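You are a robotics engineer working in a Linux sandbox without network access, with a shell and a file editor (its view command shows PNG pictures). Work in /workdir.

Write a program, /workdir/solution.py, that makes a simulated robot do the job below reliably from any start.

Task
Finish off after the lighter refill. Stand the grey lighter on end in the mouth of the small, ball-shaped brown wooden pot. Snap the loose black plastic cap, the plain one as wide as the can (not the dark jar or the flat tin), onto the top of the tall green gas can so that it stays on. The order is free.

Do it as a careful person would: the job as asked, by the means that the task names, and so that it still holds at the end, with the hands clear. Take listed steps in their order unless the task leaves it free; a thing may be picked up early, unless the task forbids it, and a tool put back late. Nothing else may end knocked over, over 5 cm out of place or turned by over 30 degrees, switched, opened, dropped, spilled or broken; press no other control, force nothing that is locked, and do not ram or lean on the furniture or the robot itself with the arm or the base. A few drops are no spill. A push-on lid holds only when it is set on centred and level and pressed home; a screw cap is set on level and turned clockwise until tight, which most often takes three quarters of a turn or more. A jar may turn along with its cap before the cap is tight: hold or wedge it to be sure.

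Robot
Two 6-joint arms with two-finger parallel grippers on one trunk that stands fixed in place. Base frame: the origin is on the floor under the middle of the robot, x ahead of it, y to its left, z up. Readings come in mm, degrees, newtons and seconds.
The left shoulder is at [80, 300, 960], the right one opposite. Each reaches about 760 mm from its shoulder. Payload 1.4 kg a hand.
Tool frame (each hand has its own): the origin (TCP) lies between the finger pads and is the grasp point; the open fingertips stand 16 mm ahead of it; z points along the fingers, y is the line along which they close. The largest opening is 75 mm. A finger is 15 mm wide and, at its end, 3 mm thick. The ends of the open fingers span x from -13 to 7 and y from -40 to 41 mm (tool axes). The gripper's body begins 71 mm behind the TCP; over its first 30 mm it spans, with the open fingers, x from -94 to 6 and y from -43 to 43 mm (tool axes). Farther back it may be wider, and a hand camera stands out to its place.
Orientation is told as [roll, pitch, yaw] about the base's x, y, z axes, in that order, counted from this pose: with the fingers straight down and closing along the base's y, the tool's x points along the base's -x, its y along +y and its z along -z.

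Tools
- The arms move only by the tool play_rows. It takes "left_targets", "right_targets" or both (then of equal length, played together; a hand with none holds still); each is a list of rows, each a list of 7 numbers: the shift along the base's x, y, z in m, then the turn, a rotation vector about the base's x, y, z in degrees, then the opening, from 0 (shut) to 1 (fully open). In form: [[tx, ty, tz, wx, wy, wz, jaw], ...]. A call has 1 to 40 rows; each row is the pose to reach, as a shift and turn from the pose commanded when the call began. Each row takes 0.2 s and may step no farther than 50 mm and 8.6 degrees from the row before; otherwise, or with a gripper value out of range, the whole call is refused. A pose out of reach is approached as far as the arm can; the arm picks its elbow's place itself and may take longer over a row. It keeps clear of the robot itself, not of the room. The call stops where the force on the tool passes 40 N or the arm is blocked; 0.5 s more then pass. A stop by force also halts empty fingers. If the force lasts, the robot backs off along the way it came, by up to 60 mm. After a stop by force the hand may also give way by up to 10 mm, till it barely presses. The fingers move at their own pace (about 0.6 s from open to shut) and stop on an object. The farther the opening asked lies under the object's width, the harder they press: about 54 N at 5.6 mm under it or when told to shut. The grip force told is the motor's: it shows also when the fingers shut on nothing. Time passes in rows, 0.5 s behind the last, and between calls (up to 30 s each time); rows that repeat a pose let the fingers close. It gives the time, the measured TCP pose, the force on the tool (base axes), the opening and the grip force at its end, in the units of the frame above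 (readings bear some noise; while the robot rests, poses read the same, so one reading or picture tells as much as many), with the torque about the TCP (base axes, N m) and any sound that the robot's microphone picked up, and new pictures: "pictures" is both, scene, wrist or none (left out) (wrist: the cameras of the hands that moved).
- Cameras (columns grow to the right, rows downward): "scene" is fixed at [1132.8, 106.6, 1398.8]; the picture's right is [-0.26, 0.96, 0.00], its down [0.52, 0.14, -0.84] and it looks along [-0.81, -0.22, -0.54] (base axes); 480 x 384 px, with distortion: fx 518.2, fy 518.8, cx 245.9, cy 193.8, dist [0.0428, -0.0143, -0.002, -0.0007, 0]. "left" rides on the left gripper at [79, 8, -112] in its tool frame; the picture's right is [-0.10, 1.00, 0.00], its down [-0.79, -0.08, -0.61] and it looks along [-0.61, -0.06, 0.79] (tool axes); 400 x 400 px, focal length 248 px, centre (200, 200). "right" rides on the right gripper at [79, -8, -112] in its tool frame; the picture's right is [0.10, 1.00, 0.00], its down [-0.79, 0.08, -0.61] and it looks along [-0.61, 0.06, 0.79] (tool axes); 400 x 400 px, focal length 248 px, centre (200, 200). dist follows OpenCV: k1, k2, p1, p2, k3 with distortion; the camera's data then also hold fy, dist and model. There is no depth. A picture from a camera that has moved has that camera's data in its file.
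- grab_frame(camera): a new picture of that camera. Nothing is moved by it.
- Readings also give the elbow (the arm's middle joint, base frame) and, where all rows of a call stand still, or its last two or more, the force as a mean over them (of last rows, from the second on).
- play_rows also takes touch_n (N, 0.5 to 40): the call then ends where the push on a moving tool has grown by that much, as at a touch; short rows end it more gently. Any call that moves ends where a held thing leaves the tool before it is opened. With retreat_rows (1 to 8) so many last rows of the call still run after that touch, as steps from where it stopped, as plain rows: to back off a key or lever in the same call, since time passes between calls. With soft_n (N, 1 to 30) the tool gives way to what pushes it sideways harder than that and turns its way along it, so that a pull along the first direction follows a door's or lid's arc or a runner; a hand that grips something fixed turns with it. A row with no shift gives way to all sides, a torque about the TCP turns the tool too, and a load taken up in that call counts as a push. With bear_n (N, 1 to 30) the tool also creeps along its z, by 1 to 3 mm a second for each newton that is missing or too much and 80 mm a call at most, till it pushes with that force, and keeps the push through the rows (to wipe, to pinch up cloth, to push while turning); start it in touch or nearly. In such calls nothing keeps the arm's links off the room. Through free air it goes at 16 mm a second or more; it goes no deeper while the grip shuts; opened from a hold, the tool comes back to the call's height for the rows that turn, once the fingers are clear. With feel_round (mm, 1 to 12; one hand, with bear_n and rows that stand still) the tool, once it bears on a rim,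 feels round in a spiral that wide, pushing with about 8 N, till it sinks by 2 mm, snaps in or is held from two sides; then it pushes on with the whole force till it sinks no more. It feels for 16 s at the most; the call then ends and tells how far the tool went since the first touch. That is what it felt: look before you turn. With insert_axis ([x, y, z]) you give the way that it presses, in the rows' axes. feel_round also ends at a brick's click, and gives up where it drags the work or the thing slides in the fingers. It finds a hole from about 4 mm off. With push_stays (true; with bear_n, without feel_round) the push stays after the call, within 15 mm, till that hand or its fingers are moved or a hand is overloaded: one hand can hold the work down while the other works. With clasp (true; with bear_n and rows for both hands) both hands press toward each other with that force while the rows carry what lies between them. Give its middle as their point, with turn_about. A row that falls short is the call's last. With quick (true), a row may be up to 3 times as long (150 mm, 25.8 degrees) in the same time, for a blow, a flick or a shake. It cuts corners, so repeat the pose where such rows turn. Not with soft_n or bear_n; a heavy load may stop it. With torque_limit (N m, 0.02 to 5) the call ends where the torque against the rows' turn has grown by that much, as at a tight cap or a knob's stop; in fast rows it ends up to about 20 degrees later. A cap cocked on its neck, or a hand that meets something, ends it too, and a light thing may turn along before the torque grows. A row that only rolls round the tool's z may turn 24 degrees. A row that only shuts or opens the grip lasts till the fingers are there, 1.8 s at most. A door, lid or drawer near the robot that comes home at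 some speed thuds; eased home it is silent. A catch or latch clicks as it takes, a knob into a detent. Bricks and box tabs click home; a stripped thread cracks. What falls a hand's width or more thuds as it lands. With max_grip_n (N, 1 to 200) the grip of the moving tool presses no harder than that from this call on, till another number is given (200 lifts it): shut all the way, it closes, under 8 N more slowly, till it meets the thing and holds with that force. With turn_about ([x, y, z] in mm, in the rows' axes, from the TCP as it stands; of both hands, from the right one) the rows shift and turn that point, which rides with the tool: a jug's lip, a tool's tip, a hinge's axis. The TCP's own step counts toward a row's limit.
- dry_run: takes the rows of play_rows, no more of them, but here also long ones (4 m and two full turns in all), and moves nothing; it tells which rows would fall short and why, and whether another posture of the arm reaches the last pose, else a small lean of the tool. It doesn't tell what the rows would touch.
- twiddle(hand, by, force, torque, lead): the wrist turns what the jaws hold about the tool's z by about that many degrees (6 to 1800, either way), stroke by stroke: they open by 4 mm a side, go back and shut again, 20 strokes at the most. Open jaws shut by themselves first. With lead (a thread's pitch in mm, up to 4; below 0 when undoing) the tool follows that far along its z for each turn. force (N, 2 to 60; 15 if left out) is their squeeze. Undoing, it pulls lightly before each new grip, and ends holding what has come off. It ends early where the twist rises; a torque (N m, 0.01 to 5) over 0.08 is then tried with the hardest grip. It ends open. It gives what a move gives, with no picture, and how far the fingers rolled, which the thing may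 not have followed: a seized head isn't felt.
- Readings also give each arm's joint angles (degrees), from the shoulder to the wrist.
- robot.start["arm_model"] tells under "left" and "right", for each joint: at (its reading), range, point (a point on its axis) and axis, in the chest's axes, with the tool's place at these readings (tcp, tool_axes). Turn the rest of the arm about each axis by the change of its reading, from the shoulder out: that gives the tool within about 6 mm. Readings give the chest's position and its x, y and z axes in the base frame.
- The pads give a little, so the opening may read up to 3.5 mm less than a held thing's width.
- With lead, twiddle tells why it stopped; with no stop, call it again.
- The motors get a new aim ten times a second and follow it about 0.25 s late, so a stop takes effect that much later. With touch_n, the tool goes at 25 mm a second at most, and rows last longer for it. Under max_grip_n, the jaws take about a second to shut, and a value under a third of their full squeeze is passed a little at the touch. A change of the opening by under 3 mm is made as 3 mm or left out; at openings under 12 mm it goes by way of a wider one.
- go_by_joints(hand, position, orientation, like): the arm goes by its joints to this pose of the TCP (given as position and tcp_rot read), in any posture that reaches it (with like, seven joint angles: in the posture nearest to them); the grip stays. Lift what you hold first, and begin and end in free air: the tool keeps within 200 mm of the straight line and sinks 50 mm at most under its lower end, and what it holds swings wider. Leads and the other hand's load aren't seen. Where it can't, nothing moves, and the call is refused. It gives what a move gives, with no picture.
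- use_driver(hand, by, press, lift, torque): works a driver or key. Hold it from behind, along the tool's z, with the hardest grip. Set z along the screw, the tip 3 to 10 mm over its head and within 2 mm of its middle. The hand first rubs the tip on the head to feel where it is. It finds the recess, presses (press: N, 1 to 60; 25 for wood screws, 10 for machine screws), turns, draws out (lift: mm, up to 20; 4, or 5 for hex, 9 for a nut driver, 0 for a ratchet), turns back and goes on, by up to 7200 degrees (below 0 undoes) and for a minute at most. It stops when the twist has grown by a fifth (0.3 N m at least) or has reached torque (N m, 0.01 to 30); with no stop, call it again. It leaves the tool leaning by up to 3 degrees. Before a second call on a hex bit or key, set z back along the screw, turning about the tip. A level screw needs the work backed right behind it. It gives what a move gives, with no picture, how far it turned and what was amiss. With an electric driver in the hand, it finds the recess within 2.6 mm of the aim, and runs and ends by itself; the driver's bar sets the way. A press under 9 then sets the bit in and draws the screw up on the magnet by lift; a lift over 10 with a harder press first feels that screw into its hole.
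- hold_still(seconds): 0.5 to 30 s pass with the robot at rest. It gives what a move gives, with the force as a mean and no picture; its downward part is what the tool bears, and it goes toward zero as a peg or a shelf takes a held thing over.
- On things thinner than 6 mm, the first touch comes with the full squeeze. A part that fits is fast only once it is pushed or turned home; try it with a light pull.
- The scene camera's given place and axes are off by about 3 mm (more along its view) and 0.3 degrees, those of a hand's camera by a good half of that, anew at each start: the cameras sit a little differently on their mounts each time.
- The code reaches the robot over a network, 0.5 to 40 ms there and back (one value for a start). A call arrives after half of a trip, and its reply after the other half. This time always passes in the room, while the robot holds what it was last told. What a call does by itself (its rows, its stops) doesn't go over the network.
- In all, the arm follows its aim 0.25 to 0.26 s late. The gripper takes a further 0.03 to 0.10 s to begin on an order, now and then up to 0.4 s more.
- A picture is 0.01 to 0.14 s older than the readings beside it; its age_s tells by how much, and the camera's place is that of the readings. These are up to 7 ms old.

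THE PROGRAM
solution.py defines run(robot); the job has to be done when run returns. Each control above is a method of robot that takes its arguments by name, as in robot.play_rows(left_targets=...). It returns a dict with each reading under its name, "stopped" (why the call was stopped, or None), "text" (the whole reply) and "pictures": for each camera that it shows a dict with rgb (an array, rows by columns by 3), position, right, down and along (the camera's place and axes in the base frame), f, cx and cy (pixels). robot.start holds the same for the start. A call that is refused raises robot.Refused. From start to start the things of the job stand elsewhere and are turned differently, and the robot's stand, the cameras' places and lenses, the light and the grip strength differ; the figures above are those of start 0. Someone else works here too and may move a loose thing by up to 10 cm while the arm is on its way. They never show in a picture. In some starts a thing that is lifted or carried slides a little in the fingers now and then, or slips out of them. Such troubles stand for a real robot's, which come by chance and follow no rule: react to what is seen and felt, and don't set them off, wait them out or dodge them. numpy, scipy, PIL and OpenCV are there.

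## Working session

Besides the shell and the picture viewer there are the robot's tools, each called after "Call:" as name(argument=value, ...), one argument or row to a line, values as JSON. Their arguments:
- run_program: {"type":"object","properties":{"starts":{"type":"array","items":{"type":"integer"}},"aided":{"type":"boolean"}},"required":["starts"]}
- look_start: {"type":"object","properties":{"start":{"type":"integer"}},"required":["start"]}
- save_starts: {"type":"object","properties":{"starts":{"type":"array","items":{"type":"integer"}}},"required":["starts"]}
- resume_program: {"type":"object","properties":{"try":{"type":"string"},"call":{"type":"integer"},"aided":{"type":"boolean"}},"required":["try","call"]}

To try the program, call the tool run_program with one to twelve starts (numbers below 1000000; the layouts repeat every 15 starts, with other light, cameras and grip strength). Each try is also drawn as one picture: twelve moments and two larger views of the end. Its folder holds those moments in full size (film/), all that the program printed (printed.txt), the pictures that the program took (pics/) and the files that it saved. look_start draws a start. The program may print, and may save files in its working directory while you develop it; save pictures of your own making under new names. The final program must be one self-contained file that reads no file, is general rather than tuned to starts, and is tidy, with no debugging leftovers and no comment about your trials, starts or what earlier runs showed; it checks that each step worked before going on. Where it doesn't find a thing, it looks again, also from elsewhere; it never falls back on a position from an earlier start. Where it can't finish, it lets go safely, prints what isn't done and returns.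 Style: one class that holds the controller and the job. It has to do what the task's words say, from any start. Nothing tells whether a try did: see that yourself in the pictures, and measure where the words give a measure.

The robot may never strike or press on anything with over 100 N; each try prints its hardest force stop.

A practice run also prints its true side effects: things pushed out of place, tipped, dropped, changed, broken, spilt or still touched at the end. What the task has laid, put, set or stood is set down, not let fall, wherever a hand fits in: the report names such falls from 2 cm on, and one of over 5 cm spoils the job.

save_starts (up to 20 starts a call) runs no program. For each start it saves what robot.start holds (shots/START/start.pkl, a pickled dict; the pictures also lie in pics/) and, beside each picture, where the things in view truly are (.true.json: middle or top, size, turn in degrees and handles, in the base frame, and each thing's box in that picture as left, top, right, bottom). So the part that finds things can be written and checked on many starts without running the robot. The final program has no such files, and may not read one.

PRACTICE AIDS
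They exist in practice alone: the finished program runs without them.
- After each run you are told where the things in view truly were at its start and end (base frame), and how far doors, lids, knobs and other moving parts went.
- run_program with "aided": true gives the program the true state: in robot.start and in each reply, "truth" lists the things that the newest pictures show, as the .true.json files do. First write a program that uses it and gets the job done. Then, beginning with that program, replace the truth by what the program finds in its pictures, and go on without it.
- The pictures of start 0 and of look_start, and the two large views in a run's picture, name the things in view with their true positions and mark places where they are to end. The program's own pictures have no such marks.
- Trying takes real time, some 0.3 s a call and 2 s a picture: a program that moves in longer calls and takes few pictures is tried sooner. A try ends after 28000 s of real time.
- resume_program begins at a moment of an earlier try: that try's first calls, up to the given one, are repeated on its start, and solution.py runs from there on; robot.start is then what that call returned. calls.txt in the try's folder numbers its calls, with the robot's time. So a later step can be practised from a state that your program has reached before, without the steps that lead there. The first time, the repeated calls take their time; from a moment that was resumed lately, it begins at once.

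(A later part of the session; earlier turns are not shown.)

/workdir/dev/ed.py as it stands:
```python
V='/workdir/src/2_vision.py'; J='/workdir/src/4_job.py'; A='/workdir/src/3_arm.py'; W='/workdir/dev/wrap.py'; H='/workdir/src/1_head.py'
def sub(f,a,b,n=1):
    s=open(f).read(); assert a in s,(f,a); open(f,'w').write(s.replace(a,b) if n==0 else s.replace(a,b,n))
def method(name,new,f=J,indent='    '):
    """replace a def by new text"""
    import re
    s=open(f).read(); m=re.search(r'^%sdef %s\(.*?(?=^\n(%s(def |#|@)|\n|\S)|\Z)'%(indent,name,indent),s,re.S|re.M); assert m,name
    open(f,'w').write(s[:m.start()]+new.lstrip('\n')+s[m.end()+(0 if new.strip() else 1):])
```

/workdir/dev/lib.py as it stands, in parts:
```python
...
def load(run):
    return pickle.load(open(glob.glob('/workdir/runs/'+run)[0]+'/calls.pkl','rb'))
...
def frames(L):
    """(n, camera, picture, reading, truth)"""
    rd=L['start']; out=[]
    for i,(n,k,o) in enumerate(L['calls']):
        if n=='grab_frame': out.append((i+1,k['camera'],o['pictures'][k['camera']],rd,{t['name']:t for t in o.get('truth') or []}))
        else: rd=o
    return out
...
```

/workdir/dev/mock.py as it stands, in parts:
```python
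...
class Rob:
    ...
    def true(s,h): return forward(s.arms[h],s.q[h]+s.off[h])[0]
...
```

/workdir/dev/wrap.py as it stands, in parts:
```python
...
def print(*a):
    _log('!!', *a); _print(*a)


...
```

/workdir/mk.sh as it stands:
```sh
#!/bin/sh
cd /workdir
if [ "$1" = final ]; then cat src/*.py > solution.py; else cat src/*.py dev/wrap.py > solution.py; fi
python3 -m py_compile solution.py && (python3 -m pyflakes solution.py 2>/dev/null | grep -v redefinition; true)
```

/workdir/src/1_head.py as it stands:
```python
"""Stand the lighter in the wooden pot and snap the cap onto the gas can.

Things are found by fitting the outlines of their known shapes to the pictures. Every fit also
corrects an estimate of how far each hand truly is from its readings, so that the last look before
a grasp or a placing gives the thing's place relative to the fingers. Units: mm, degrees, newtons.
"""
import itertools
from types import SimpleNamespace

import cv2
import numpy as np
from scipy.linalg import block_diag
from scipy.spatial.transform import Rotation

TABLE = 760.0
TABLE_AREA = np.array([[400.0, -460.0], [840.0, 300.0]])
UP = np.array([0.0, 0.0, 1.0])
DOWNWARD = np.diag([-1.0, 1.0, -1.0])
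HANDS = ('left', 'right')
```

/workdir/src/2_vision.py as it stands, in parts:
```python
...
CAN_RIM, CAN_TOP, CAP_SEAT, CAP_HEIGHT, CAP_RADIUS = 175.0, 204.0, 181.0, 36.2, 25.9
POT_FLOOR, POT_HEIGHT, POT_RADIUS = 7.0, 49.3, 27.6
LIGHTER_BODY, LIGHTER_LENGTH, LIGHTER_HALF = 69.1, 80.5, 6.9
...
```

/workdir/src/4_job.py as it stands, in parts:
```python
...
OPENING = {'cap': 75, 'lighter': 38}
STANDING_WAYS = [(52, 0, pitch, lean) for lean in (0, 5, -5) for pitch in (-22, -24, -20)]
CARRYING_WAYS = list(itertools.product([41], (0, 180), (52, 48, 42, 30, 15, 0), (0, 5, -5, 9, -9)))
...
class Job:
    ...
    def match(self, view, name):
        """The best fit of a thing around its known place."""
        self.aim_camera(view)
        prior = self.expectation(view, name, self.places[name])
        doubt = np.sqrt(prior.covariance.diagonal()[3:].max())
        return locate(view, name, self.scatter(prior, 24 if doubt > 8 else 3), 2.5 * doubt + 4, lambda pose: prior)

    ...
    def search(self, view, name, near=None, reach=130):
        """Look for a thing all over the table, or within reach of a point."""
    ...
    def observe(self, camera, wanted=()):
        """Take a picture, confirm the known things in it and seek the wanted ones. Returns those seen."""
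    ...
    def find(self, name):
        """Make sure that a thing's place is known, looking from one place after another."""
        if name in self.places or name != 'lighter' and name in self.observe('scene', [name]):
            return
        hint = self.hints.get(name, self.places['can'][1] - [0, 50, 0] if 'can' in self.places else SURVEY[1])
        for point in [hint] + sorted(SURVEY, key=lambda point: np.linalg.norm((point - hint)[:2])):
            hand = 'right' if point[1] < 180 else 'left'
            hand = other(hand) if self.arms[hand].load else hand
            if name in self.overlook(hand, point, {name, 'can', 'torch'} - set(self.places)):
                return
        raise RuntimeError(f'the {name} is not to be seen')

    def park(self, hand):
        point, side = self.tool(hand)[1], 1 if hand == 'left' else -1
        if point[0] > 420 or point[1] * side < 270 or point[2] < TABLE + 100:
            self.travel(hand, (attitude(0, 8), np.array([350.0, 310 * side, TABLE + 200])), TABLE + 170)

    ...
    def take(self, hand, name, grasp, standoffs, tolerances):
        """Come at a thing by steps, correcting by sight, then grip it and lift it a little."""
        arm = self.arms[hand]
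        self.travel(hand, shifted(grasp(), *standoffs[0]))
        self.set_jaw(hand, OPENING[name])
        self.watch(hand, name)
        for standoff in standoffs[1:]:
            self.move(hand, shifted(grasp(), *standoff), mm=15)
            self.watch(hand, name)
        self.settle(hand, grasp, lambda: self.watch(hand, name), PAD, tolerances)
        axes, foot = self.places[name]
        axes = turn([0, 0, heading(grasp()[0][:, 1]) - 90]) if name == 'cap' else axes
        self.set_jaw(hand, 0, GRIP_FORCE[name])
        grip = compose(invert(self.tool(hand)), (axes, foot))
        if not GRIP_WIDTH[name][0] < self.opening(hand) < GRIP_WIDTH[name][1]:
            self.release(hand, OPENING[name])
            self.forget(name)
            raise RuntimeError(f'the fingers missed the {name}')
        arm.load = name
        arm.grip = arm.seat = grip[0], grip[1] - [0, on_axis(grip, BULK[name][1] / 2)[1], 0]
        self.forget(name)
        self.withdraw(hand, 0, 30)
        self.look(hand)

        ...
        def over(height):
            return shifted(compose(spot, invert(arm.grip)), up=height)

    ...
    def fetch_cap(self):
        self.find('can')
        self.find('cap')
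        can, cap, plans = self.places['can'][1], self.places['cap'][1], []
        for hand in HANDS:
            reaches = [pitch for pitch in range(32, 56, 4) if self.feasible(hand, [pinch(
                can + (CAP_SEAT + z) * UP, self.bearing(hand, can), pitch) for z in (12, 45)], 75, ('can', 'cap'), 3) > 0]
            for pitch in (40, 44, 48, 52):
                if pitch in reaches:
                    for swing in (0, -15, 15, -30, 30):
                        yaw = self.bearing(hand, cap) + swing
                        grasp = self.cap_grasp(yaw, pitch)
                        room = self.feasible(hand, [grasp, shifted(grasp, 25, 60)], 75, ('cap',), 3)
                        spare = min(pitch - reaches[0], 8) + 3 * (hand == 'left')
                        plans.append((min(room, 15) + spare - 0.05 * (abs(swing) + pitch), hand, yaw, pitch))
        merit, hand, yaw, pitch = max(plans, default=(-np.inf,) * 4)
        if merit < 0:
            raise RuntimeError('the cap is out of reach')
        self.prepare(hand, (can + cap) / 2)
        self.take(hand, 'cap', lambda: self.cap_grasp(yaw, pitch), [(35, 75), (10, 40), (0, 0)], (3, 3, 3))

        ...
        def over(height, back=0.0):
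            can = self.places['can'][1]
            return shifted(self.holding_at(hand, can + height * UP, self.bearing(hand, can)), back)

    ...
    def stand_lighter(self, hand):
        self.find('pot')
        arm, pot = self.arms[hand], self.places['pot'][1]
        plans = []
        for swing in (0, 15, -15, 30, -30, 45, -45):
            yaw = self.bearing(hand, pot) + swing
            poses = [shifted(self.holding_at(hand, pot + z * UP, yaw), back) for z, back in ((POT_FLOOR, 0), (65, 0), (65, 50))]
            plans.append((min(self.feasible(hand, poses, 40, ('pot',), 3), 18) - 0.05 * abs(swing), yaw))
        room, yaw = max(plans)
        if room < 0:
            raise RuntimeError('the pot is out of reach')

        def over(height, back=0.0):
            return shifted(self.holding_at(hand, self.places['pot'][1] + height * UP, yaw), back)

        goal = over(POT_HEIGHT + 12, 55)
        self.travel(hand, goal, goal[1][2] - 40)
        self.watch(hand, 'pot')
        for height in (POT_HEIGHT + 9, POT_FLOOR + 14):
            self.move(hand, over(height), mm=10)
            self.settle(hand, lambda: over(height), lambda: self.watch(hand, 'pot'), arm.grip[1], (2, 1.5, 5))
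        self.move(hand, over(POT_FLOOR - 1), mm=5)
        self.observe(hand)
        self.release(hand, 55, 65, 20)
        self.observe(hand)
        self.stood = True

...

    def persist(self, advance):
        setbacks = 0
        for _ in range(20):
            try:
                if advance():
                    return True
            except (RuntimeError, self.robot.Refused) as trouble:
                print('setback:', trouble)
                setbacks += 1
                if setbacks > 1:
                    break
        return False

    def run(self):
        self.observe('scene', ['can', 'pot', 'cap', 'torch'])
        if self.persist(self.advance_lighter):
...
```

View /workdir/v/a.png

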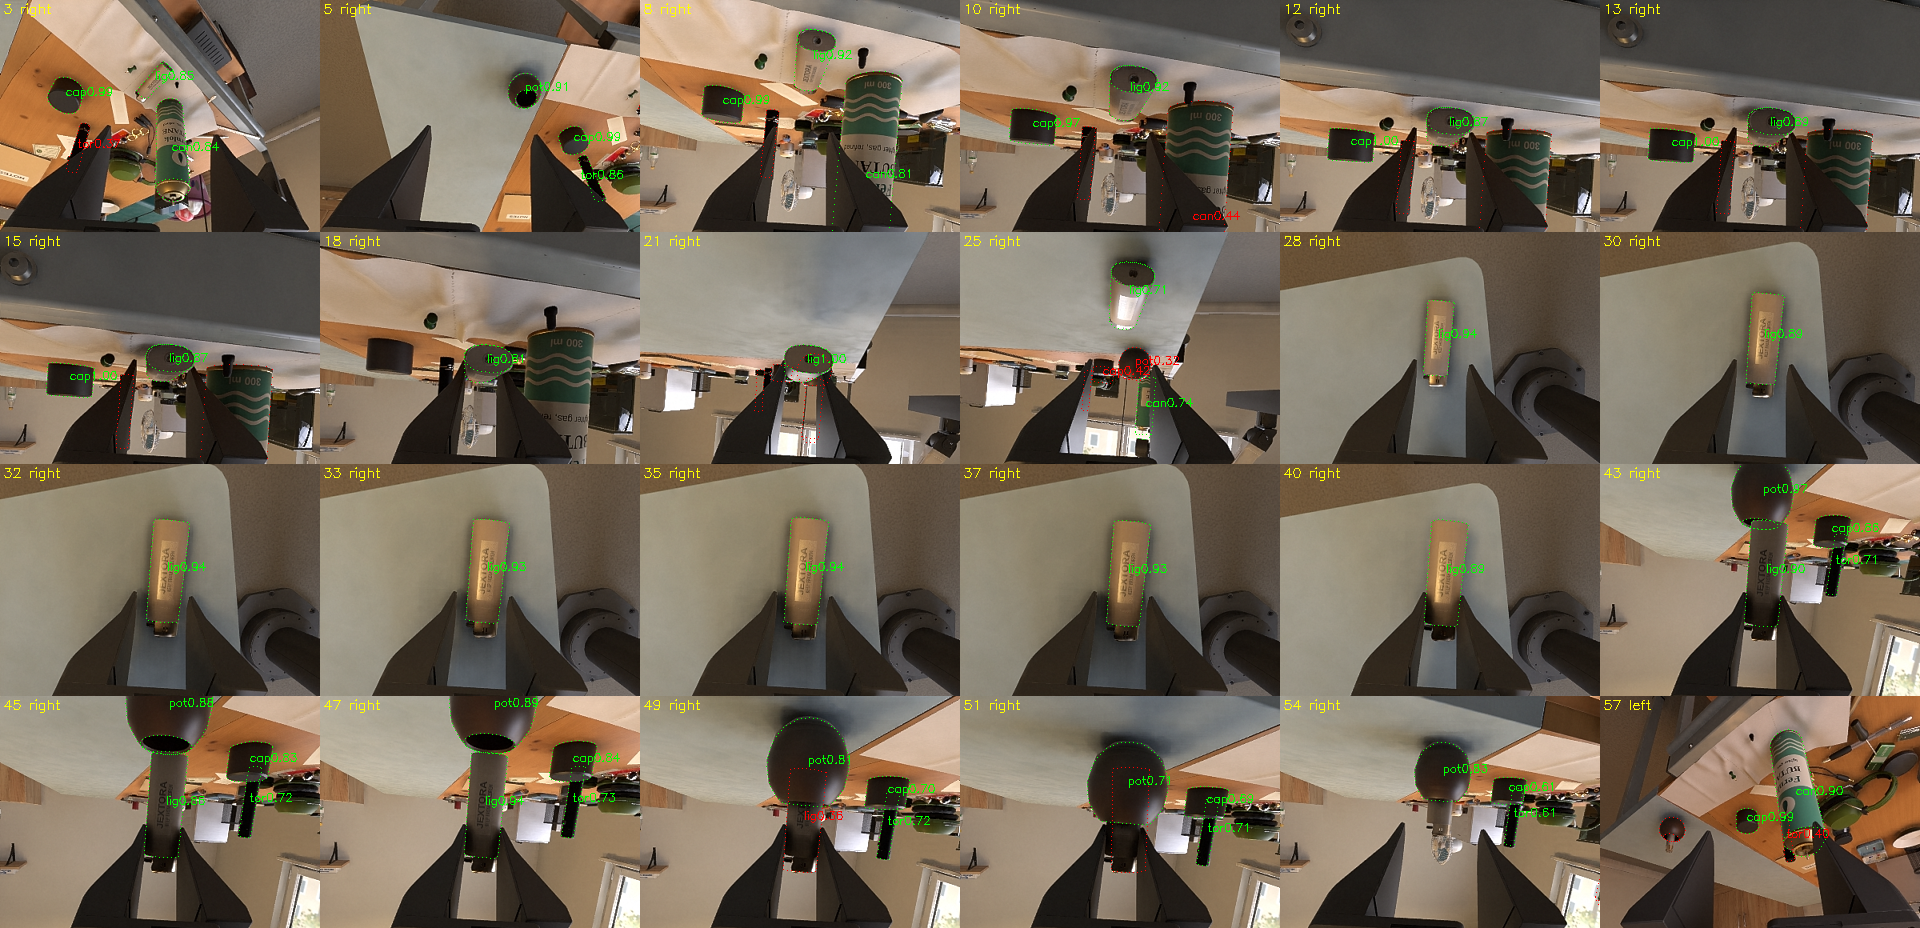

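```bash
cd /workdir/dev && cat > q1.py <<'E'
from lib import *
L=load('018_start4')
for n,cam,p,rd,tr in frames(L):
    if n in (3,8,40,54,57):
        for k,t in tr.items():
            if any(a in k for a in ('lighter','spark','lever','goal','wooden')) and 'clipper' not in k: print(n,{a:b for a,b in t.items() if a not in('box','boxes')})
E
python3 q1.py | cut -c1-330; grep -il goal ../shots/0/pics/* ../start0/pics/*; python3 - <<'E'
import json,glob
for f in glob.glob('/workdir/shots/0/pics/*scene*true.json'):
    d=json.load(open(f)); print(type(d), list(d)[:5] if isinstance(d,dict) else '')
    d=d if isinstance(d,list) else next(v for v in d.values() if isinstance(v,list))
    for t in d:
        if any(a in t['name'] for a in ('lighter','wooden','pen','goal')): print(t)
E
```

```text
3 {'name': 'pocket lighter', 'centre': [478.0, 45.0, 768.0], 'size': [25.0, 14.0, 81.0], 'yaw': -85.0, 'tilt': 90, 'foot_top_z': [760.0, 775.0]}
3 {'name': 'small wooden pot', 'centre': [501.0, -195.0, 784.0], 'size': [56.0, 55.0, 48.0], 'yaw': -97.0, 'tilt': 0, 'foot_top_z': [760.0, 808.0]}
8 {'name': 'pocket lighter', 'centre': [478.0, 45.0, 768.0], 'size': [25.0, 14.0, 81.0], 'yaw': -85.0, 'tilt': 90, 'foot_top_z': [760.0, 775.0]}
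8 {'name': 'small wooden pot', 'centre': [501.0, -195.0, 784.0], 'size': [56.0, 55.0, 48.0], 'yaw': -97.0, 'tilt': 0, 'foot_top_z': [760.0, 808.0]}
40 {'name': 'pocket lighter', 'centre': [487.0, -386.0, 796.0], 'size': [25.0, 14.0, 81.0], 'yaw': -15.0, 'tilt': 90, 'foot_top_z': [787.0, 804.0]}
40 {'name': 'small wooden pot', 'centre': [501.0, -195.0, 784.0], 'size': [56.0, 55.0, 48.0], 'yaw': -97.0, 'tilt': 0, 'foot_top_z': [760.0, 808.0]}
40 {'name': 'gas lever', 'centre': [505.0, -356.0, 795.0], 'moves': 'slides', 'axis': [-0.26, -0.97, 0.0], 'now': -0.0, 'shut_open': [0.0, 3.0]}
54 {'name': 'pocket lighter', 'centre': [500.0, -195.0, 804.0], 'size': [25.0, 14.0, 81.0], 'yaw': -72.0, 'tilt': 180, 'foot_top_z': [764.0, 845.0]}
54 {'name': 'small wooden pot', 'centre': [501.0, -195.0, 784.0], 'size': [56.0, 55.0, 48.0], 'yaw': -97.0, 'tilt': 0, 'foot_top_z': [760.0, 808.0]}
54 {'name': 'gas lever', 'centre': [503.0, -204.0, 838.0], 'moves': 'slides', 'axis': [0.0, 0.0, -1.0], 'now': -0.0, 'shut_open': [0.0, 3.0]}
57 {'name': 'pocket lighter', 'centre': [500.0, -195.0, 804.0], 'size': [25.0, 14.0, 81.0], 'yaw': -72.0, 'tilt': 180, 'foot_top_z': [764.0, 845.0]}
57 {'name': 'small wooden pot', 'centre': [501.0, -195.0, 784.0], 'size': [56.0, 55.0, 48.0], 'yaw': -97.0, 'tilt': 0, 'foot_top_z': [760.0, 808.0]}
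57 {'name': 'gas lever', 'centre': [503.0, -204.0, 838.0], 'moves': 'slides', 'axis': [0.0, 0.0, -1.0], 'now': -0.0, 'shut_open': [0.0, 3.0]}
<class 'dict'> ['time_s', 'things']
{'name': 'pocket lighter', 'centre': [528.0, 45.0, 768.0], 'size': [25.0, 14.0, 81.0], 'yaw': -85.0, 'tilt': 90, 'foot_top_z': [760.0, 775.0], 'box': [297, 303, 316, 346]}
{'name': 'small wooden pot', 'centre': [569.0, -249.0, 784.0], 'size': [56.0, 55.0, 48.0], 'yaw': 132.0, 'tilt': 0, 'foot_top_z': [760.0, 808.0], 'box': [111, 281, 145, 316]}
{'name': 'mechanical pencil', 'centre': [549.0, 219.0, 764.0], 'size': [136.0, 10.0, 9.0], 'yaw': -48.0, 'tilt': 23, 'foot_top_z': [758.0, 770.0], 'box': [380, 342, 450, 377]}
{'name': 'ballpoint pen', 'centre': [616.0, 215.0, 765.0], 'size': [135.0, 11.0, 11.0], 'yaw': -94.0, 'tilt': 1, 'foot_top_z': [759.0, 772.0], 'box': [367, 380, 416, 391]}
```

```bash
cd /workdir/dev
cat > e9.py <<'E'
from ed import *
sub(V,"POT_FLOOR, POT_HEIGHT, POT_RADIUS = 7.0,","POT_FLOOR, POT_HEIGHT, POT_RADIUS = 3.5,")
sub(J,"for z, back in ((POT_FLOOR, 0),","for z, back in ((POT_FLOOR + 2, 0),")
sub(J,"POT_FLOOR + 14)","POT_FLOOR + 17)")
sub(J,"over(POT_FLOOR - 1)","over(POT_FLOOR + 1)")
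sub(J,"STANDING_WAYS = [(52,","STANDING_WAYS = [(54,")
sub(J,"        arm.load = name\n","        arm.load, arm.origin = name, (axes, foot)\n")
sub(J,"        if name in self.places or name != 'lighter'","        if name in self.places or name != 'lighter'")
method('persist','''
    def persist(self, advance):
        """Advance a part of the job step by step until it is done or has met too many setbacks."""
        setbacks = 0
        for _ in range(30):
            try:
                if advance():
                    return True
            except (RuntimeError, self.robot.Refused) as trouble:
                print(f'Setback: {trouble}.')
                setbacks += 1
                if setbacks > 3:
                    break
        return False
''')
sub(J,"""        for hand in HANDS:
            self.park(hand)""","""        for hand in HANDS:
            self.park(hand)
        self.observe('scene')""")
E
python3 e9.py; cd ..; ./mk.sh; cat > dev/sm.py <<'E'
"""sm.py prefix : short summary of runs"""
import sys,glob,re
for d in sorted(glob.glob('/workdir/runs/'+sys.argv[1]+'*'),key=lambda d:int(d.split('start')[1])):
    L=open(d+'/log.txt').read().split('\n'); o=[]; n=0
    for l in L:
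        m=re.match(r'#(\d+)',l)
        if m: n=m.group(1)
        if l.startswith('!!'): o.append(f'{n}:'+l[3:90])
        elif l.startswith('== ') and l.split()[1] in('fetch_cap','seat_cap','press_cap','fetch_lighter','lay_lighter','stand_lighter'): o.append(''.join(w[0] for w in l.split()[1].split('_')).upper()+str(n))
        elif 'SLID' in l: o.append('slid'+l.split()[0][1:-1])
        elif re.search(r' (thud|snap)',l): o.append(re.search(r'(thud|snap)',l).group(1)+n)
    print(d.split('/')[-1],' '.join(o),'end',n)
E
```

```text
(no output)
```

Call:
run_program(
  starts=[0,1,2,3,5,6,10,13],
  aided=true,
)

```text
start 0: the program ran to its end; ended at 304 s after 161 calls; force stops 0; side effects: none; picture: runs/019_start0/film.png
truly, at the start (base frame, mm): pocket lighter middle [528.0, 45.0, 768.0], turned -85.0 degrees; small wooden pot middle [569.0, -249.0, 784.0], turned 132.0 degrees; butane can middle [549.0, 113.0, 857.0], turned -75.0 degrees; square file middle [483.0, 267.0, 763.0], turned -65.0 degrees; mechanical pencil middle [549.0, 219.0, 764.0], turned -48.0 degrees; steel micro spatula middle [515.0, 155.0, 762.0], turned 6.0 degrees; stubby screwdriver middle [612.0, 221.0, 770.0], turned 14.0 degrees; ballpoint pen middle [616.0, 215.0, 765.0], turned -94.0 degrees; thick filling nozzle middle [500.0, 78.0, 767.0], turned 0.0 degrees; clipper lever middle [654.0, 291.0, 767.0], turned to -0.0 degrees (shut 0.0, open 360.0); nail clipper middle [655.0, 293.0, 765.0], turned -109.0 degrees; chewing gum pack middle [667.0, 234.0, 764.0], turned -39.0 degrees; splitter lead middle [630.0, 142.0, 764.0]; splitter socket middle [602.0, 97.0, 765.0], turned 82.0 degrees; splitter lead middle [638.0, 138.0, 764.0]; paper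 tissue strip middle [530.0, 26.0, 761.0], its own corners [[477.0, -143.0, 760.0], [573.0, -143.0, 760.0], [595.0, 195.0, 771.0], [491.0, 179.0, 763.0]], 100% lying open
truly, at the end (base frame, mm): pocket lighter middle [575.0, -248.0, 805.0], turned -83.0 degrees; small wooden pot middle [569.0, -249.0, 784.0], turned 132.0 degrees; butane can middle [549.0, 113.0, 857.0], turned -75.0 degrees; square file middle [483.0, 267.0, 763.0], turned -65.0 degrees; spark wheel middle [576.0, -250.0, 843.0], turned to 0.0 degrees (shut 0.0, open 360.0); can cap middle [559.0, 108.0, 961.0], turned -1.0 degrees; mechanical pencil middle [549.0, 219.0, 764.0], turned -48.0 degrees; steel micro spatula middle [515.0, 155.0, 762.0], turned 6.0 degrees; stubby screwdriver middle [612.0, 221.0, 770.0], turned 14.0 degrees; thick filling nozzle middle [500.0, 78.0, 768.0], turned -2.0 degrees; ballpoint pen middle [616.0, 215.0, 765.0], turned -94.0 degrees; clipper lever middle [654.0, 291.0, 767.0], turned to -0.0 degrees (shut 0.0, open 360.0); nail clipper middle [655.0, 293.0, 765.0], turned -109.0 degrees; brass spacer middle [668.0, 331.0, 764.0], turned 16.0 degrees; chewing gum pack middle [667.0, 234.0, 764.0], turned -39.0 degrees; splitter lead middle [630.0, 142.0, 764.0]
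truly, parts that move: clipper lever turns from 0 (shut) to 360 (open) degrees: -0 at the start, -0 to -0 on the way, -0 at the end; spark wheel turns from 0 (shut) to 360 (open) degrees: 0 at the start, 0 to 0 on the way, 0 at the end; gas lever slides from 0 (shut) to 3 (open) mm: -0 at the start, -0 to 0.3 on the way, -0 at the end; torch button slides from 0 (shut) to 2 (open) mm: -0 at the start, -0 to -0 on the way, -0 at the end; valve stem slides from 0 (shut) to 2 (open) mm: -0 at the start, -0 to -0 on the way, -0 at the end; ring box lid turns from 0 (shut) to 100 (open) degrees: -0 at the start, -0 to -0 on the way, -0 at the end; smoked box lid turns from 0 (shut) to 110 (open) degrees: -0 at the start, -0 to -0 on the way, -0 at the end
Setback: the cap is not on the can.
Setback: the cap is not to be seen.
Setback: the cap is not to be seen.
Setback: the cap is not to be seen.
t 303.6 calls 161 pics 71 cpu 53

start 1: the program ran to its end; ended at 146 s after 95 calls; force stops 0; side effects: none; picture: runs/019_start1/film.png
truly, at the start (base frame, mm): pocket lighter middle [478.0, 45.0, 768.0], turned -85.0 degrees; small wooden pot middle [586.0, -285.0, 784.0], turned -130.0 degrees; butane can middle [499.0, 113.0, 857.0], turned -75.0 degrees; square file middle [433.0, 267.0, 763.0], turned -65.0 degrees; mechanical pencil middle [499.0, 219.0, 764.0], turned -48.0 degrees; steel micro spatula middle [465.0, 155.0, 762.0], turned 6.0 degrees; stubby screwdriver middle [562.0, 221.0, 770.0], turned 14.0 degrees; ballpoint pen middle [566.0, 215.0, 765.0], turned -94.0 degrees; clipper lever middle [604.0, 291.0, 767.0], turned to -0.0 degrees (shut 0.0, open 360.0); nail clipper middle [605.0, 293.0, 765.0], turned -109.0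 degrees; brass spacer middle [618.0, 331.0, 764.0], turned 16.0 degrees; thick filling nozzle middle [450.0, 78.0, 767.0], turned 0.0 degrees; chewing gum pack middle [617.0, 234.0, 764.0], turned -39.0 degrees; splitter lead middle [580.0, 142.0, 764.0]; splitter lead middle [588.0, 138.0, 764.0]; splitter socket middle [552.0, 97.0, 765.0], turned 82.0 degrees
truly, at the end (base frame, mm): pocket lighter middle [589.0, -284.0, 804.0], turned -83.0 degrees; small wooden pot middle [586.0, -285.0, 784.0], turned -130.0 degrees; butane can middle [501.0, 114.0, 857.0], turned -86.0 degrees; square file middle [433.0, 267.0, 763.0], turned -65.0 degrees; can cap middle [501.0, 115.0, 959.0], turned 3.0 degrees; mechanical pencil middle [499.0, 219.0, 764.0], turned -48.0 degrees; spark wheel middle [589.0, -287.0, 843.0], turned to 0.0 degrees (shut 0.0, open 360.0); stubby screwdriver middle [562.0, 221.0, 770.0], turned 14.0 degrees; ballpoint pen middle [566.0, 215.0, 765.0], turned -94.0 degrees; clipper lever middle [604.0, 291.0, 767.0], turned to -0.0 degrees (shut 0.0, open 360.0); nail clipper middle [605.0, 293.0, 765.0], turned -109.0 degrees; brass spacer middle [618.0, 331.0, 764.0], turned 16.0 degrees; chewing gum pack middle [617.0, 234.0, 764.0], turned -39.0 degrees; smoked box lid middle [682.0, 311.0, 863.0], turned to -0.0 degrees (shut 0.0, open 110.0); splitter lead middle [580.0, 142.0, 764.0]; splitter lead middle [588.0, 138.0, 764.0]
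truly, parts that move: clipper lever turns from 0 (shut) to 360 (open) degrees: -0 at the start, -0 to -0 on the way, -0 at the end; gas lever slides from 0 (shut) to 3 (open) mm: -0 at the start, -0 to -0 on the way, -0 at the end; valve stem slides from 0 (shut) to 2 (open) mm: -0 at the start, -0 to -0 on the way, -0 at the end; torch button slides from 0 (shut) to 2 (open) mm: -0 at the start, -0 to -0 on the way, -0 at the end; task lamp button slides from 0 (shut) to 3 (open) mm: -0 at the start, -0 to -0 on the way, -0 at the end; smoked box lid turns from 0 (shut) to 110 (open) degrees: -0 at the start, -0 to -0 on the way, -0 at the end; spark wheel turns from 0 (shut) to 360 (open) degrees: 0 at the start, 0 to 0 on the way, 0 at the end
t 146.1 calls 95 pics 41 cpu 26

start 2: the program ran to its end; ended at 162 s after 107 calls; force stops 0; side effects: none; picture: runs/019_start2/film.png
truly, at the start (base frame, mm): pocket lighter middle [478.0, -5.0, 768.0], turned -85.0 degrees; small wooden pot middle [581.0, -265.0, 784.0], turned 71.0 degrees; butane can middle [499.0, 63.0, 857.0], turned -75.0 degrees; square file middle [433.0, 217.0, 763.0], turned -65.0 degrees; mechanical pencil middle [499.0, 169.0, 764.0], turned -48.0 degrees; steel micro spatula middle [465.0, 105.0, 762.0], turned 6.0 degrees; push pin middle [488.0, -47.0, 765.0], turned 76.0 degrees; stubby screwdriver middle [562.0, 171.0, 770.0], turned 14.0 degrees; can cap middle [600.0, -100.0, 778.0], turned 0.0 degrees; ballpoint pen middle [566.0, 165.0, 765.0], turned -94.0 degrees; paper tissue strip middle [480.0, -24.0, 761.0], its own corners [[427.0, -193.0, 760.0], [523.0, -193.0, 760.0], [545.0, 145.0, 771.0], [441.0, 129.0, 763.0]], 100% lying open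; clipper lever middle [604.0, 241.0, 767.0], turned to -0.0 degrees (shut 0.0, open 360.0); thick filling nozzle middle [450.0, 28.0, 767.0], turned 0.0 degrees; nail clipper middle [605.0, 243.0, 765.0], turned -109.0 degrees; brass spacer middle [618.0, 281.0, 764.0], turned 16.0 degrees; chewing gum pack middle [617.0, 184.0, 764.0], turned -39.0 degrees
truly, at the end (base frame, mm): pocket lighter middle [580.0, -266.0, 804.0], turned -79.0 degrees; small wooden pot middle [581.0, -265.0, 784.0], turned 71.0 degrees; butane can middle [502.0, 66.0, 857.0], turned -88.0 degrees; square file middle [433.0, 217.0, 763.0], turned -65.0 degrees; can cap middle [503.0, 66.0, 959.0], turned -28.0 degrees; mechanical pencil middle [499.0, 169.0, 764.0], turned -48.0 degrees; stubby screwdriver middle [562.0, 171.0, 770.0], turned 14.0 degrees; ballpoint pen middle [566.0, 165.0, 765.0], turned -94.0 degrees; clipper lever middle [604.0, 241.0, 767.0], turned to -0.0 degrees (shut 0.0, open 360.0); nail clipper middle [605.0, 243.0, 765.0], turned -109.0 degrees; smoked box lid middle [682.0, 261.0, 863.0], turned to -0.0 degrees (shut 0.0, open 110.0); chewing gum pack middle [617.0, 184.0, 764.0], turned -39.0 degrees; splitter lead middle [580.0, 92.0, 764.0]; smoked plastic box middle [682.0, 264.0, 810.0], turned -5.0 degrees; splitter lead middle [588.0, 88.0, 764.0]; paper tissue strip middle [458.0, -8.0, 763.0], its own corners [[363.0, -149.0, 745.0], [452.0, -174.0, 760.0], [563.0, 115.0, 760.0], [469.0, 133.0, 778.0]], 93% lying open
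truly, parts that move: clipper lever turns from 0 (shut) to 360 (open) degrees: -0 at the start, -0 to -0 on the way, -0 at the end; torch button slides from 0 (shut) to 2 (open) mm: -0 at the start, -0 to -0 on the way, -0 at the end; valve stem slides from 0 (shut) to 2 (open) mm: -0 at the start, -0 to -0 on the way, -0 at the end; gas lever slides from 0 (shut) to 3 (open) mm: -0 at the start, -0 to 0.4 on the way, -0 at the end; task lamp button slides from 0 (shut) to 3 (open) mm: -0 at the start, -0 to -0 on the way, -0 at the end; smoked box lid turns from 0 (shut) to 110 (open) degrees: -0 at the start, -0 to -0 on the way, -0 at the end
Setback: the cap is not where it was.
t 161.7 calls 107 pics 49 cpu 35

start 3: the program ran to its end; ended at 145 s after 98 calls; force stops 0; side effects: none; picture: runs/019_start3/film.png
truly, at the start (base frame, mm): pocket lighter middle [478.0, 45.0, 768.0], turned -85.0 degrees; small wooden pot middle [635.0, -175.0, 784.0], turned -178.0 degrees; butane can middle [499.0, 113.0, 857.0], turned -75.0 degrees; square file middle [433.0, 267.0, 763.0], turned -65.0 degrees; mechanical pencil middle [499.0, 219.0, 764.0], turned -48.0 degrees; steel micro spatula middle [465.0, 155.0, 762.0], turned 6.0 degrees; stubby screwdriver middle [562.0, 221.0, 770.0], turned 14.0 degrees; ballpoint pen middle [566.0, 215.0, 765.0], turned -94.0 degrees; clipper lever middle [604.0, 291.0, 767.0], turned to -0.0 degrees (shut 0.0, open 360.0); nail clipper middle [605.0, 293.0, 765.0], turned -109.0 degrees; brass spacer middle [618.0, 331.0, 764.0], turned 16.0 degrees; thick filling nozzle middle [450.0, 78.0, 767.0], turned 0.0 degrees; chewing gum pack middle [617.0, 234.0, 764.0], turned -39.0 degrees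; splitter lead middle [580.0, 142.0, 764.0]; splitter lead middle [588.0, 138.0, 764.0]; splitter socket middle [552.0, 97.0, 765.0], turned 82.0 degrees
truly, at the end (base frame, mm): pocket lighter middle [634.0, -176.0, 804.0], turned -74.0 degrees; small wooden pot middle [635.0, -175.0, 784.0], turned -178.0 degrees; butane can middle [506.0, 112.0, 857.0], turned -73.0 degrees; square file middle [433.0, 267.0, 763.0], turned -65.0 degrees; can cap middle [508.0, 111.0, 959.0], turned 27.0 degrees; mechanical pencil middle [499.0, 219.0, 764.0], turned -48.0 degrees; stubby screwdriver middle [562.0, 221.0, 770.0], turned 14.0 degrees; ballpoint pen middle [566.0, 215.0, 765.0], turned -94.0 degrees; clipper lever middle [604.0, 291.0, 767.0], turned to -0.0 degrees (shut 0.0, open 360.0); nail clipper middle [605.0, 293.0, 765.0], turned -109.0 degrees; chewing gum pack middle [617.0, 234.0, 764.0], turned -39.0 degrees; smoked box lid middle [682.0, 311.0, 863.0], turned to -0.0 degrees (shut 0.0, open 110.0); splitter lead middle [580.0, 142.0, 764.0]; spark wheel middle [634.0, -178.0, 843.0], turned to 0.0 degrees (shut 0.0, open 360.0); splitter lead middle [588.0, 138.0, 764.0]; splitter socket middle [552.0, 97.0, 765.0], turned 82.0 degrees
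truly, parts that move: clipper lever turns from 0 (shut) to 360 (open) degrees: -0 at the start, -0 to -0 on the way, -0 at the end; gas lever slides from 0 (shut) to 3 (open) mm: -0 at the start, -0 to -0 on the way, -0 at the end; torch button slides from 0 (shut) to 2 (open) mm: -0 at the start, -0 to -0 on the way, -0 at the end; valve stem slides from 0 (shut) to 2 (open) mm: -0 at the start, -0 to -0 on the way, -0 at the end; smoked box lid turns from 0 (shut) to 110 (open) degrees: -0 at the start, -0 to -0 on the way, -0 at the end; spark wheel turns from 0 (shut) to 360 (open) degrees: 0 at the start, 0 to 0 on the way, 0 at the end
t 144.6 calls 98 pics 44 cpu 26

start 5: the program ran to its end; ended at 40 s after 20 calls; force stops 0; side effects: lighter is still touched; picture: runs/019_start5/film.png
truly, at the start (base frame, mm): pocket lighter middle [478.0, 45.0, 768.0], turned -85.0 degrees; small wooden pot middle [723.0, -156.0, 784.0], turned -59.0 degrees; butane can middle [499.0, 113.0, 857.0], turned -75.0 degrees; square file middle [433.0, 267.0, 763.0], turned -65.0 degrees; mechanical pencil middle [499.0, 219.0, 764.0], turned -48.0 degrees; steel micro spatula middle [465.0, 155.0, 762.0], turned 6.0 degrees; stubby screwdriver middle [562.0, 221.0, 770.0], turned 14.0 degrees; ballpoint pen middle [566.0, 215.0, 765.0], turned -94.0 degrees; clipper lever middle [604.0, 291.0, 767.0], turned to -0.0 degrees (shut 0.0, open 360.0); nail clipper middle [605.0, 293.0, 765.0], turned -109.0 degrees; brass spacer middle [618.0, 331.0, 764.0], turned 16.0 degrees; chewing gum pack middle [617.0, 234.0, 764.0], turned -39.0 degrees; thick filling nozzle middle [450.0, 78.0, 767.0], turned 0.0 degrees; splitter lead middle [580.0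, 142.0, 764.0]; splitter lead middle [588.0, 138.0, 764.0]; splitter socket middle [552.0, 97.0, 765.0], turned 82.0 degrees
truly, at the end (base frame, mm): pocket lighter middle [344.0, -311.0, 953.0], turned -82.0 degrees; small wooden pot middle [723.0, -156.0, 784.0], turned -59.0 degrees; butane can middle [499.0, 113.0, 857.0], turned -75.0 degrees; square file middle [433.0, 267.0, 763.0], turned -65.0 degrees; mechanical pencil middle [499.0, 219.0, 764.0], turned -48.0 degrees; steel micro spatula middle [465.0, 155.0, 762.0], turned 6.0 degrees; stubby screwdriver middle [562.0, 221.0, 770.0], turned 14.0 degrees; ballpoint pen middle [566.0, 215.0, 765.0], turned -94.0 degrees; clipper lever middle [604.0, 291.0, 767.0], turned to -0.0 degrees (shut 0.0, open 360.0); nail clipper middle [605.0, 293.0, 765.0], turned -109.0 degrees; brass spacer middle [618.0, 331.0, 764.0], turned 16.0 degrees; thick filling nozzle middle [450.0, 78.0, 767.0], turned 0.0 degrees; chewing gum pack middle [617.0, 234.0, 764.0], turned -39.0 degrees; splitter lead middle [580.0, 142.0, 764.0]; splitter lead middle [588.0, 138.0, 764.0]; splitter socket middle [552.0, 97.0, 765.0], turned 82.0 degrees
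truly, parts that move: clipper lever turns from 0 (shut) to 360 (open) degrees: -0 at the start, -0 to -0 on the way, -0 at the end; valve stem slides from 0 (shut) to 2 (open) mm: -0 at the start, -0 to -0 on the way, -0 at the end
Setback: there is no room to turn the lighter.
Setback: there is no room to turn the lighter.
Setback: there is no room to turn the lighter.
Setback: there is no room to turn the lighter.
t 40.2 calls 20 pics 10 cpu 14

start 6: the program ran to its end; ended at 44 s after 21 calls; force stops 0; side effects: lighter is still touched; picture: runs/019_start6/film.png
truly, at the start (base frame, mm): pocket lighter middle [478.0, 45.0, 768.0], turned -85.0 degrees; small wooden pot middle [681.0, -198.0, 784.0], turned 80.0 degrees; butane can middle [499.0, 113.0, 857.0], turned -75.0 degrees; square file middle [433.0, 267.0, 763.0], turned -65.0 degrees; mechanical pencil middle [499.0, 219.0, 764.0], turned -48.0 degrees; steel micro spatula middle [465.0, 155.0, 762.0], turned 6.0 degrees; stubby screwdriver middle [562.0, 221.0, 770.0], turned 14.0 degrees; ballpoint pen middle [566.0, 215.0, 765.0], turned -94.0 degrees; clipper lever middle [604.0, 291.0, 767.0], turned to -0.0 degrees (shut 0.0, open 360.0); nail clipper middle [605.0, 293.0, 765.0], turned -109.0 degrees; brass spacer middle [618.0, 331.0, 764.0], turned 16.0 degrees; thick filling nozzle middle [450.0, 78.0, 767.0], turned 0.0 degrees; chewing gum pack middle [617.0, 234.0, 764.0], turned -39.0 degrees; splitter lead middle [580.0, 142.0, 764.0]; splitter socket middle [552.0, 97.0, 765.0], turned 82.0 degrees; smoked box lid middle [682.0, 311.0, 863.0], turned to -0.0 degrees (shut 0.0, open 110.0)
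truly, at the end (base frame, mm): pocket lighter middle [353.0, -310.0, 945.0], turned -91.0 degrees; small wooden pot middle [681.0, -198.0, 784.0], turned 80.0 degrees; butane can middle [499.0, 113.0, 857.0], turned -75.0 degrees; square file middle [433.0, 267.0, 763.0], turned -65.0 degrees; mechanical pencil middle [499.0, 219.0, 764.0], turned -48.0 degrees; steel micro spatula middle [465.0, 155.0, 762.0], turned 6.0 degrees; stubby screwdriver middle [562.0, 221.0, 770.0], turned 14.0 degrees; ballpoint pen middle [566.0, 215.0, 765.0], turned -94.0 degrees; clipper lever middle [604.0, 291.0, 767.0], turned to -0.0 degrees (shut 0.0, open 360.0); nail clipper middle [605.0, 293.0, 765.0], turned -109.0 degrees; brass spacer middle [618.0, 331.0, 764.0], turned 16.0 degrees; thick filling nozzle middle [450.0, 78.0, 767.0], turned 0.0 degrees; chewing gum pack middle [617.0, 234.0, 764.0], turned -39.0 degrees; splitter lead middle [580.0, 142.0, 764.0]; splitter socket middle [552.0, 97.0, 765.0], turned 82.0 degrees; smoked box lid middle [682.0, 311.0, 863.0], turned to -0.0 degrees (shut 0.0, open 110.0)
truly, parts that move: clipper lever turns from 0 (shut) to 360 (open) degrees: -0 at the start, -0 to -0 on the way, -0 at the end; smoked box lid turns from 0 (shut) to 110 (open) degrees: -0 at the start, -0 to -0 on the way, -0 at the end
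Setback: there is no room to turn the lighter.
Setback: there is no room to turn the lighter.
Setback: there is no room to turn the lighter.
Setback: there is no room to turn the lighter.
t 43.9 calls 21 pics 10 cpu 14

start 10: the program ran to its end; ended at 49 s after 25 calls; force stops 0; side effects: lighter is still touched; picture: runs/019_start10/film.png
truly, at the start (base frame, mm): pocket lighter middle [478.0, 95.0, 768.0], turned -85.0 degrees; small wooden pot middle [570.0, -241.0, 784.0], turned -122.0 degrees; butane can middle [499.0, 163.0, 857.0], turned -75.0 degrees; square file middle [433.0, 317.0, 763.0], turned -65.0 degrees; mechanical pencil middle [499.0, 269.0, 764.0], turned -48.0 degrees; steel micro spatula middle [465.0, 205.0, 762.0], turned 6.0 degrees; stubby screwdriver middle [562.0, 271.0, 770.0], turned 14.0 degrees; ballpoint pen middle [566.0, 265.0, 765.0], turned -94.0 degrees; thick filling nozzle middle [450.0, 128.0, 767.0], turned 0.0 degrees; clipper lever middle [604.0, 341.0, 767.0], turned to -0.0 degrees (shut 0.0, open 360.0); splitter lead middle [580.0, 192.0, 764.0]; nail clipper middle [605.0, 343.0, 765.0], turned -109.0 degrees; splitter socket middle [552.0, 147.0, 765.0], turned 82.0 degrees; chewing gum pack middle [617.0, 284.0, 764.0], turned -39.0 degrees; splitter lead middle [588.0, 188.0, 764.0]; splitter socket middle [565.0, 145.0, 765.0], turned 88.0 degrees
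truly, at the end (base frame, mm): pocket lighter middle [352.0, -303.0, 945.0], turned -92.0 degrees; small wooden pot middle [570.0, -241.0, 784.0], turned -122.0 degrees; butane can middle [499.0, 163.0, 857.0], turned -75.0 degrees; square file middle [433.0, 317.0, 763.0], turned -65.0 degrees; mechanical pencil middle [499.0, 269.0, 764.0], turned -48.0 degrees; steel micro spatula middle [465.0, 205.0, 762.0], turned 6.0 degrees; stubby screwdriver middle [562.0, 271.0, 770.0], turned 14.0 degrees; ballpoint pen middle [566.0, 265.0, 765.0], turned -94.0 degrees; thick filling nozzle middle [450.0, 128.0, 768.0], turned -1.0 degrees; clipper lever middle [604.0, 341.0, 767.0], turned to -0.0 degrees (shut 0.0, open 360.0); splitter lead middle [580.0, 192.0, 764.0]; nail clipper middle [605.0, 343.0, 765.0], turned -109.0 degrees; splitter socket middle [552.0, 147.0, 765.0], turned 82.0 degrees; chewing gum pack middle [617.0, 284.0, 764.0], turned -39.0 degrees; splitter lead middle [588.0, 188.0, 764.0]; thin gold ring middle [583.0, 168.0, 762.0], turned 19.0 degrees
truly, parts that move: clipper lever turns from 0 (shut) to 360 (open) degrees: -0 at the start, -0 to -0 on the way, -0 at the end
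Setback: there is no room to turn the lighter.
Setback: there is no room to turn the lighter.
Setback: there is no room to turn the lighter.
Setback: there is no room to turn the lighter.
t 48.5 calls 25 pics 12 cpu 15

start 13: the program ran to its end; ended at 147 s after 97 calls; force stops 0; side effects: none; picture: runs/019_start13/film.png
truly, at the start (base frame, mm): pocket lighter middle [528.0, 95.0, 768.0], turned -85.0 degrees; small wooden pot middle [636.0, -224.0, 784.0], turned 173.0 degrees; butane can middle [549.0, 163.0, 857.0], turned -75.0 degrees; square file middle [483.0, 317.0, 763.0], turned -65.0 degrees; steel micro spatula middle [515.0, 205.0, 762.0], turned 6.0 degrees; mechanical pencil middle [549.0, 269.0, 764.0], turned -48.0 degrees; stubby screwdriver middle [612.0, 271.0, 770.0], turned 14.0 degrees; thick filling nozzle middle [500.0, 128.0, 767.0], turned 0.0 degrees; ballpoint pen middle [616.0, 265.0, 765.0], turned -94.0 degrees; splitter lead middle [630.0, 192.0, 764.0]; clipper lever middle [654.0, 341.0, 767.0], turned to -0.0 degrees (shut 0.0, open 360.0); paper tissue strip middle [530.0, 76.0, 761.0], its own corners [[477.0, -93.0, 760.0], [573.0, -93.0, 760.0], [595.0, 245.0, 771.0], [491.0, 229.0, 763.0]], 100% lying open; nail clipper middle [655.0, 343.0, 765.0], turned -109.0 degrees; splitter lead middle [638.0, 188.0, 764.0]; chewing gum pack middle [667.0, 284.0, 764.0], turned -39.0 degrees; thin gold ring middle [633.0, 168.0, 762.0], turned 19.0 degrees
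truly, at the end (base frame, mm): pocket lighter middle [637.0, -224.0, 804.0], turned -76.0 degrees; small wooden pot middle [636.0, -224.0, 784.0], turned 173.0 degrees; butane can middle [554.0, 160.0, 857.0], turned -78.0 degrees; can cap middle [556.0, 160.0, 959.0], turned 6.0 degrees; thick filling nozzle middle [510.0, 138.0, 764.0], turned -63.0 degrees; stubby screwdriver middle [612.0, 271.0, 770.0], turned 14.0 degrees; ballpoint pen middle [616.0, 265.0, 765.0], turned -94.0 degrees; paper tissue strip middle [531.0, 81.0, 763.0], its own corners [[482.0, -86.0, 760.0], [577.0, -84.0, 760.0], [597.0, 240.0, 768.0], [493.0, 228.0, 773.0]], 99% lying open; clipper lever middle [654.0, 341.0, 767.0], turned to -0.0 degrees (shut 0.0, open 360.0); splitter lead middle [630.0, 192.0, 764.0]; nail clipper middle [655.0, 343.0, 765.0], turned -109.0 degrees; splitter lead middle [638.0, 188.0, 764.0]; push pin middle [539.0, 59.0, 765.0], turned 84.0 degrees; chewing gum pack middle [667.0, 284.0, 764.0], turned -39.0 degrees; thin gold ring middle [633.0, 168.0, 762.0], turned 19.0 degrees; brass spacer middle [668.0, 381.0, 764.0], turned 16.0 degrees
truly, parts that move: clipper lever turns from 0 (shut) to 360 (open) degrees: -0 at the start, -0 to -0 on the way, -0 at the end; gas lever slides from 0 (shut) to 3 (open) mm: -0 at the start, -0 to -0 on the way, -0 at the end; torch button slides from 0 (shut) to 2 (open) mm: -0 at the start, -0 to -0 on the way, -0 at the end; upper ear cup turns from 0 (shut) to 60 (open) degrees: -0 at the start, -0 to -0 on the way, -0 at the end; valve stem slides from 0 (shut) to 2 (open) mm: -0 at the start, -0 to -0 on the way, -0 at the end
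t 147.3 calls 97 pics 43 cpu 26
```

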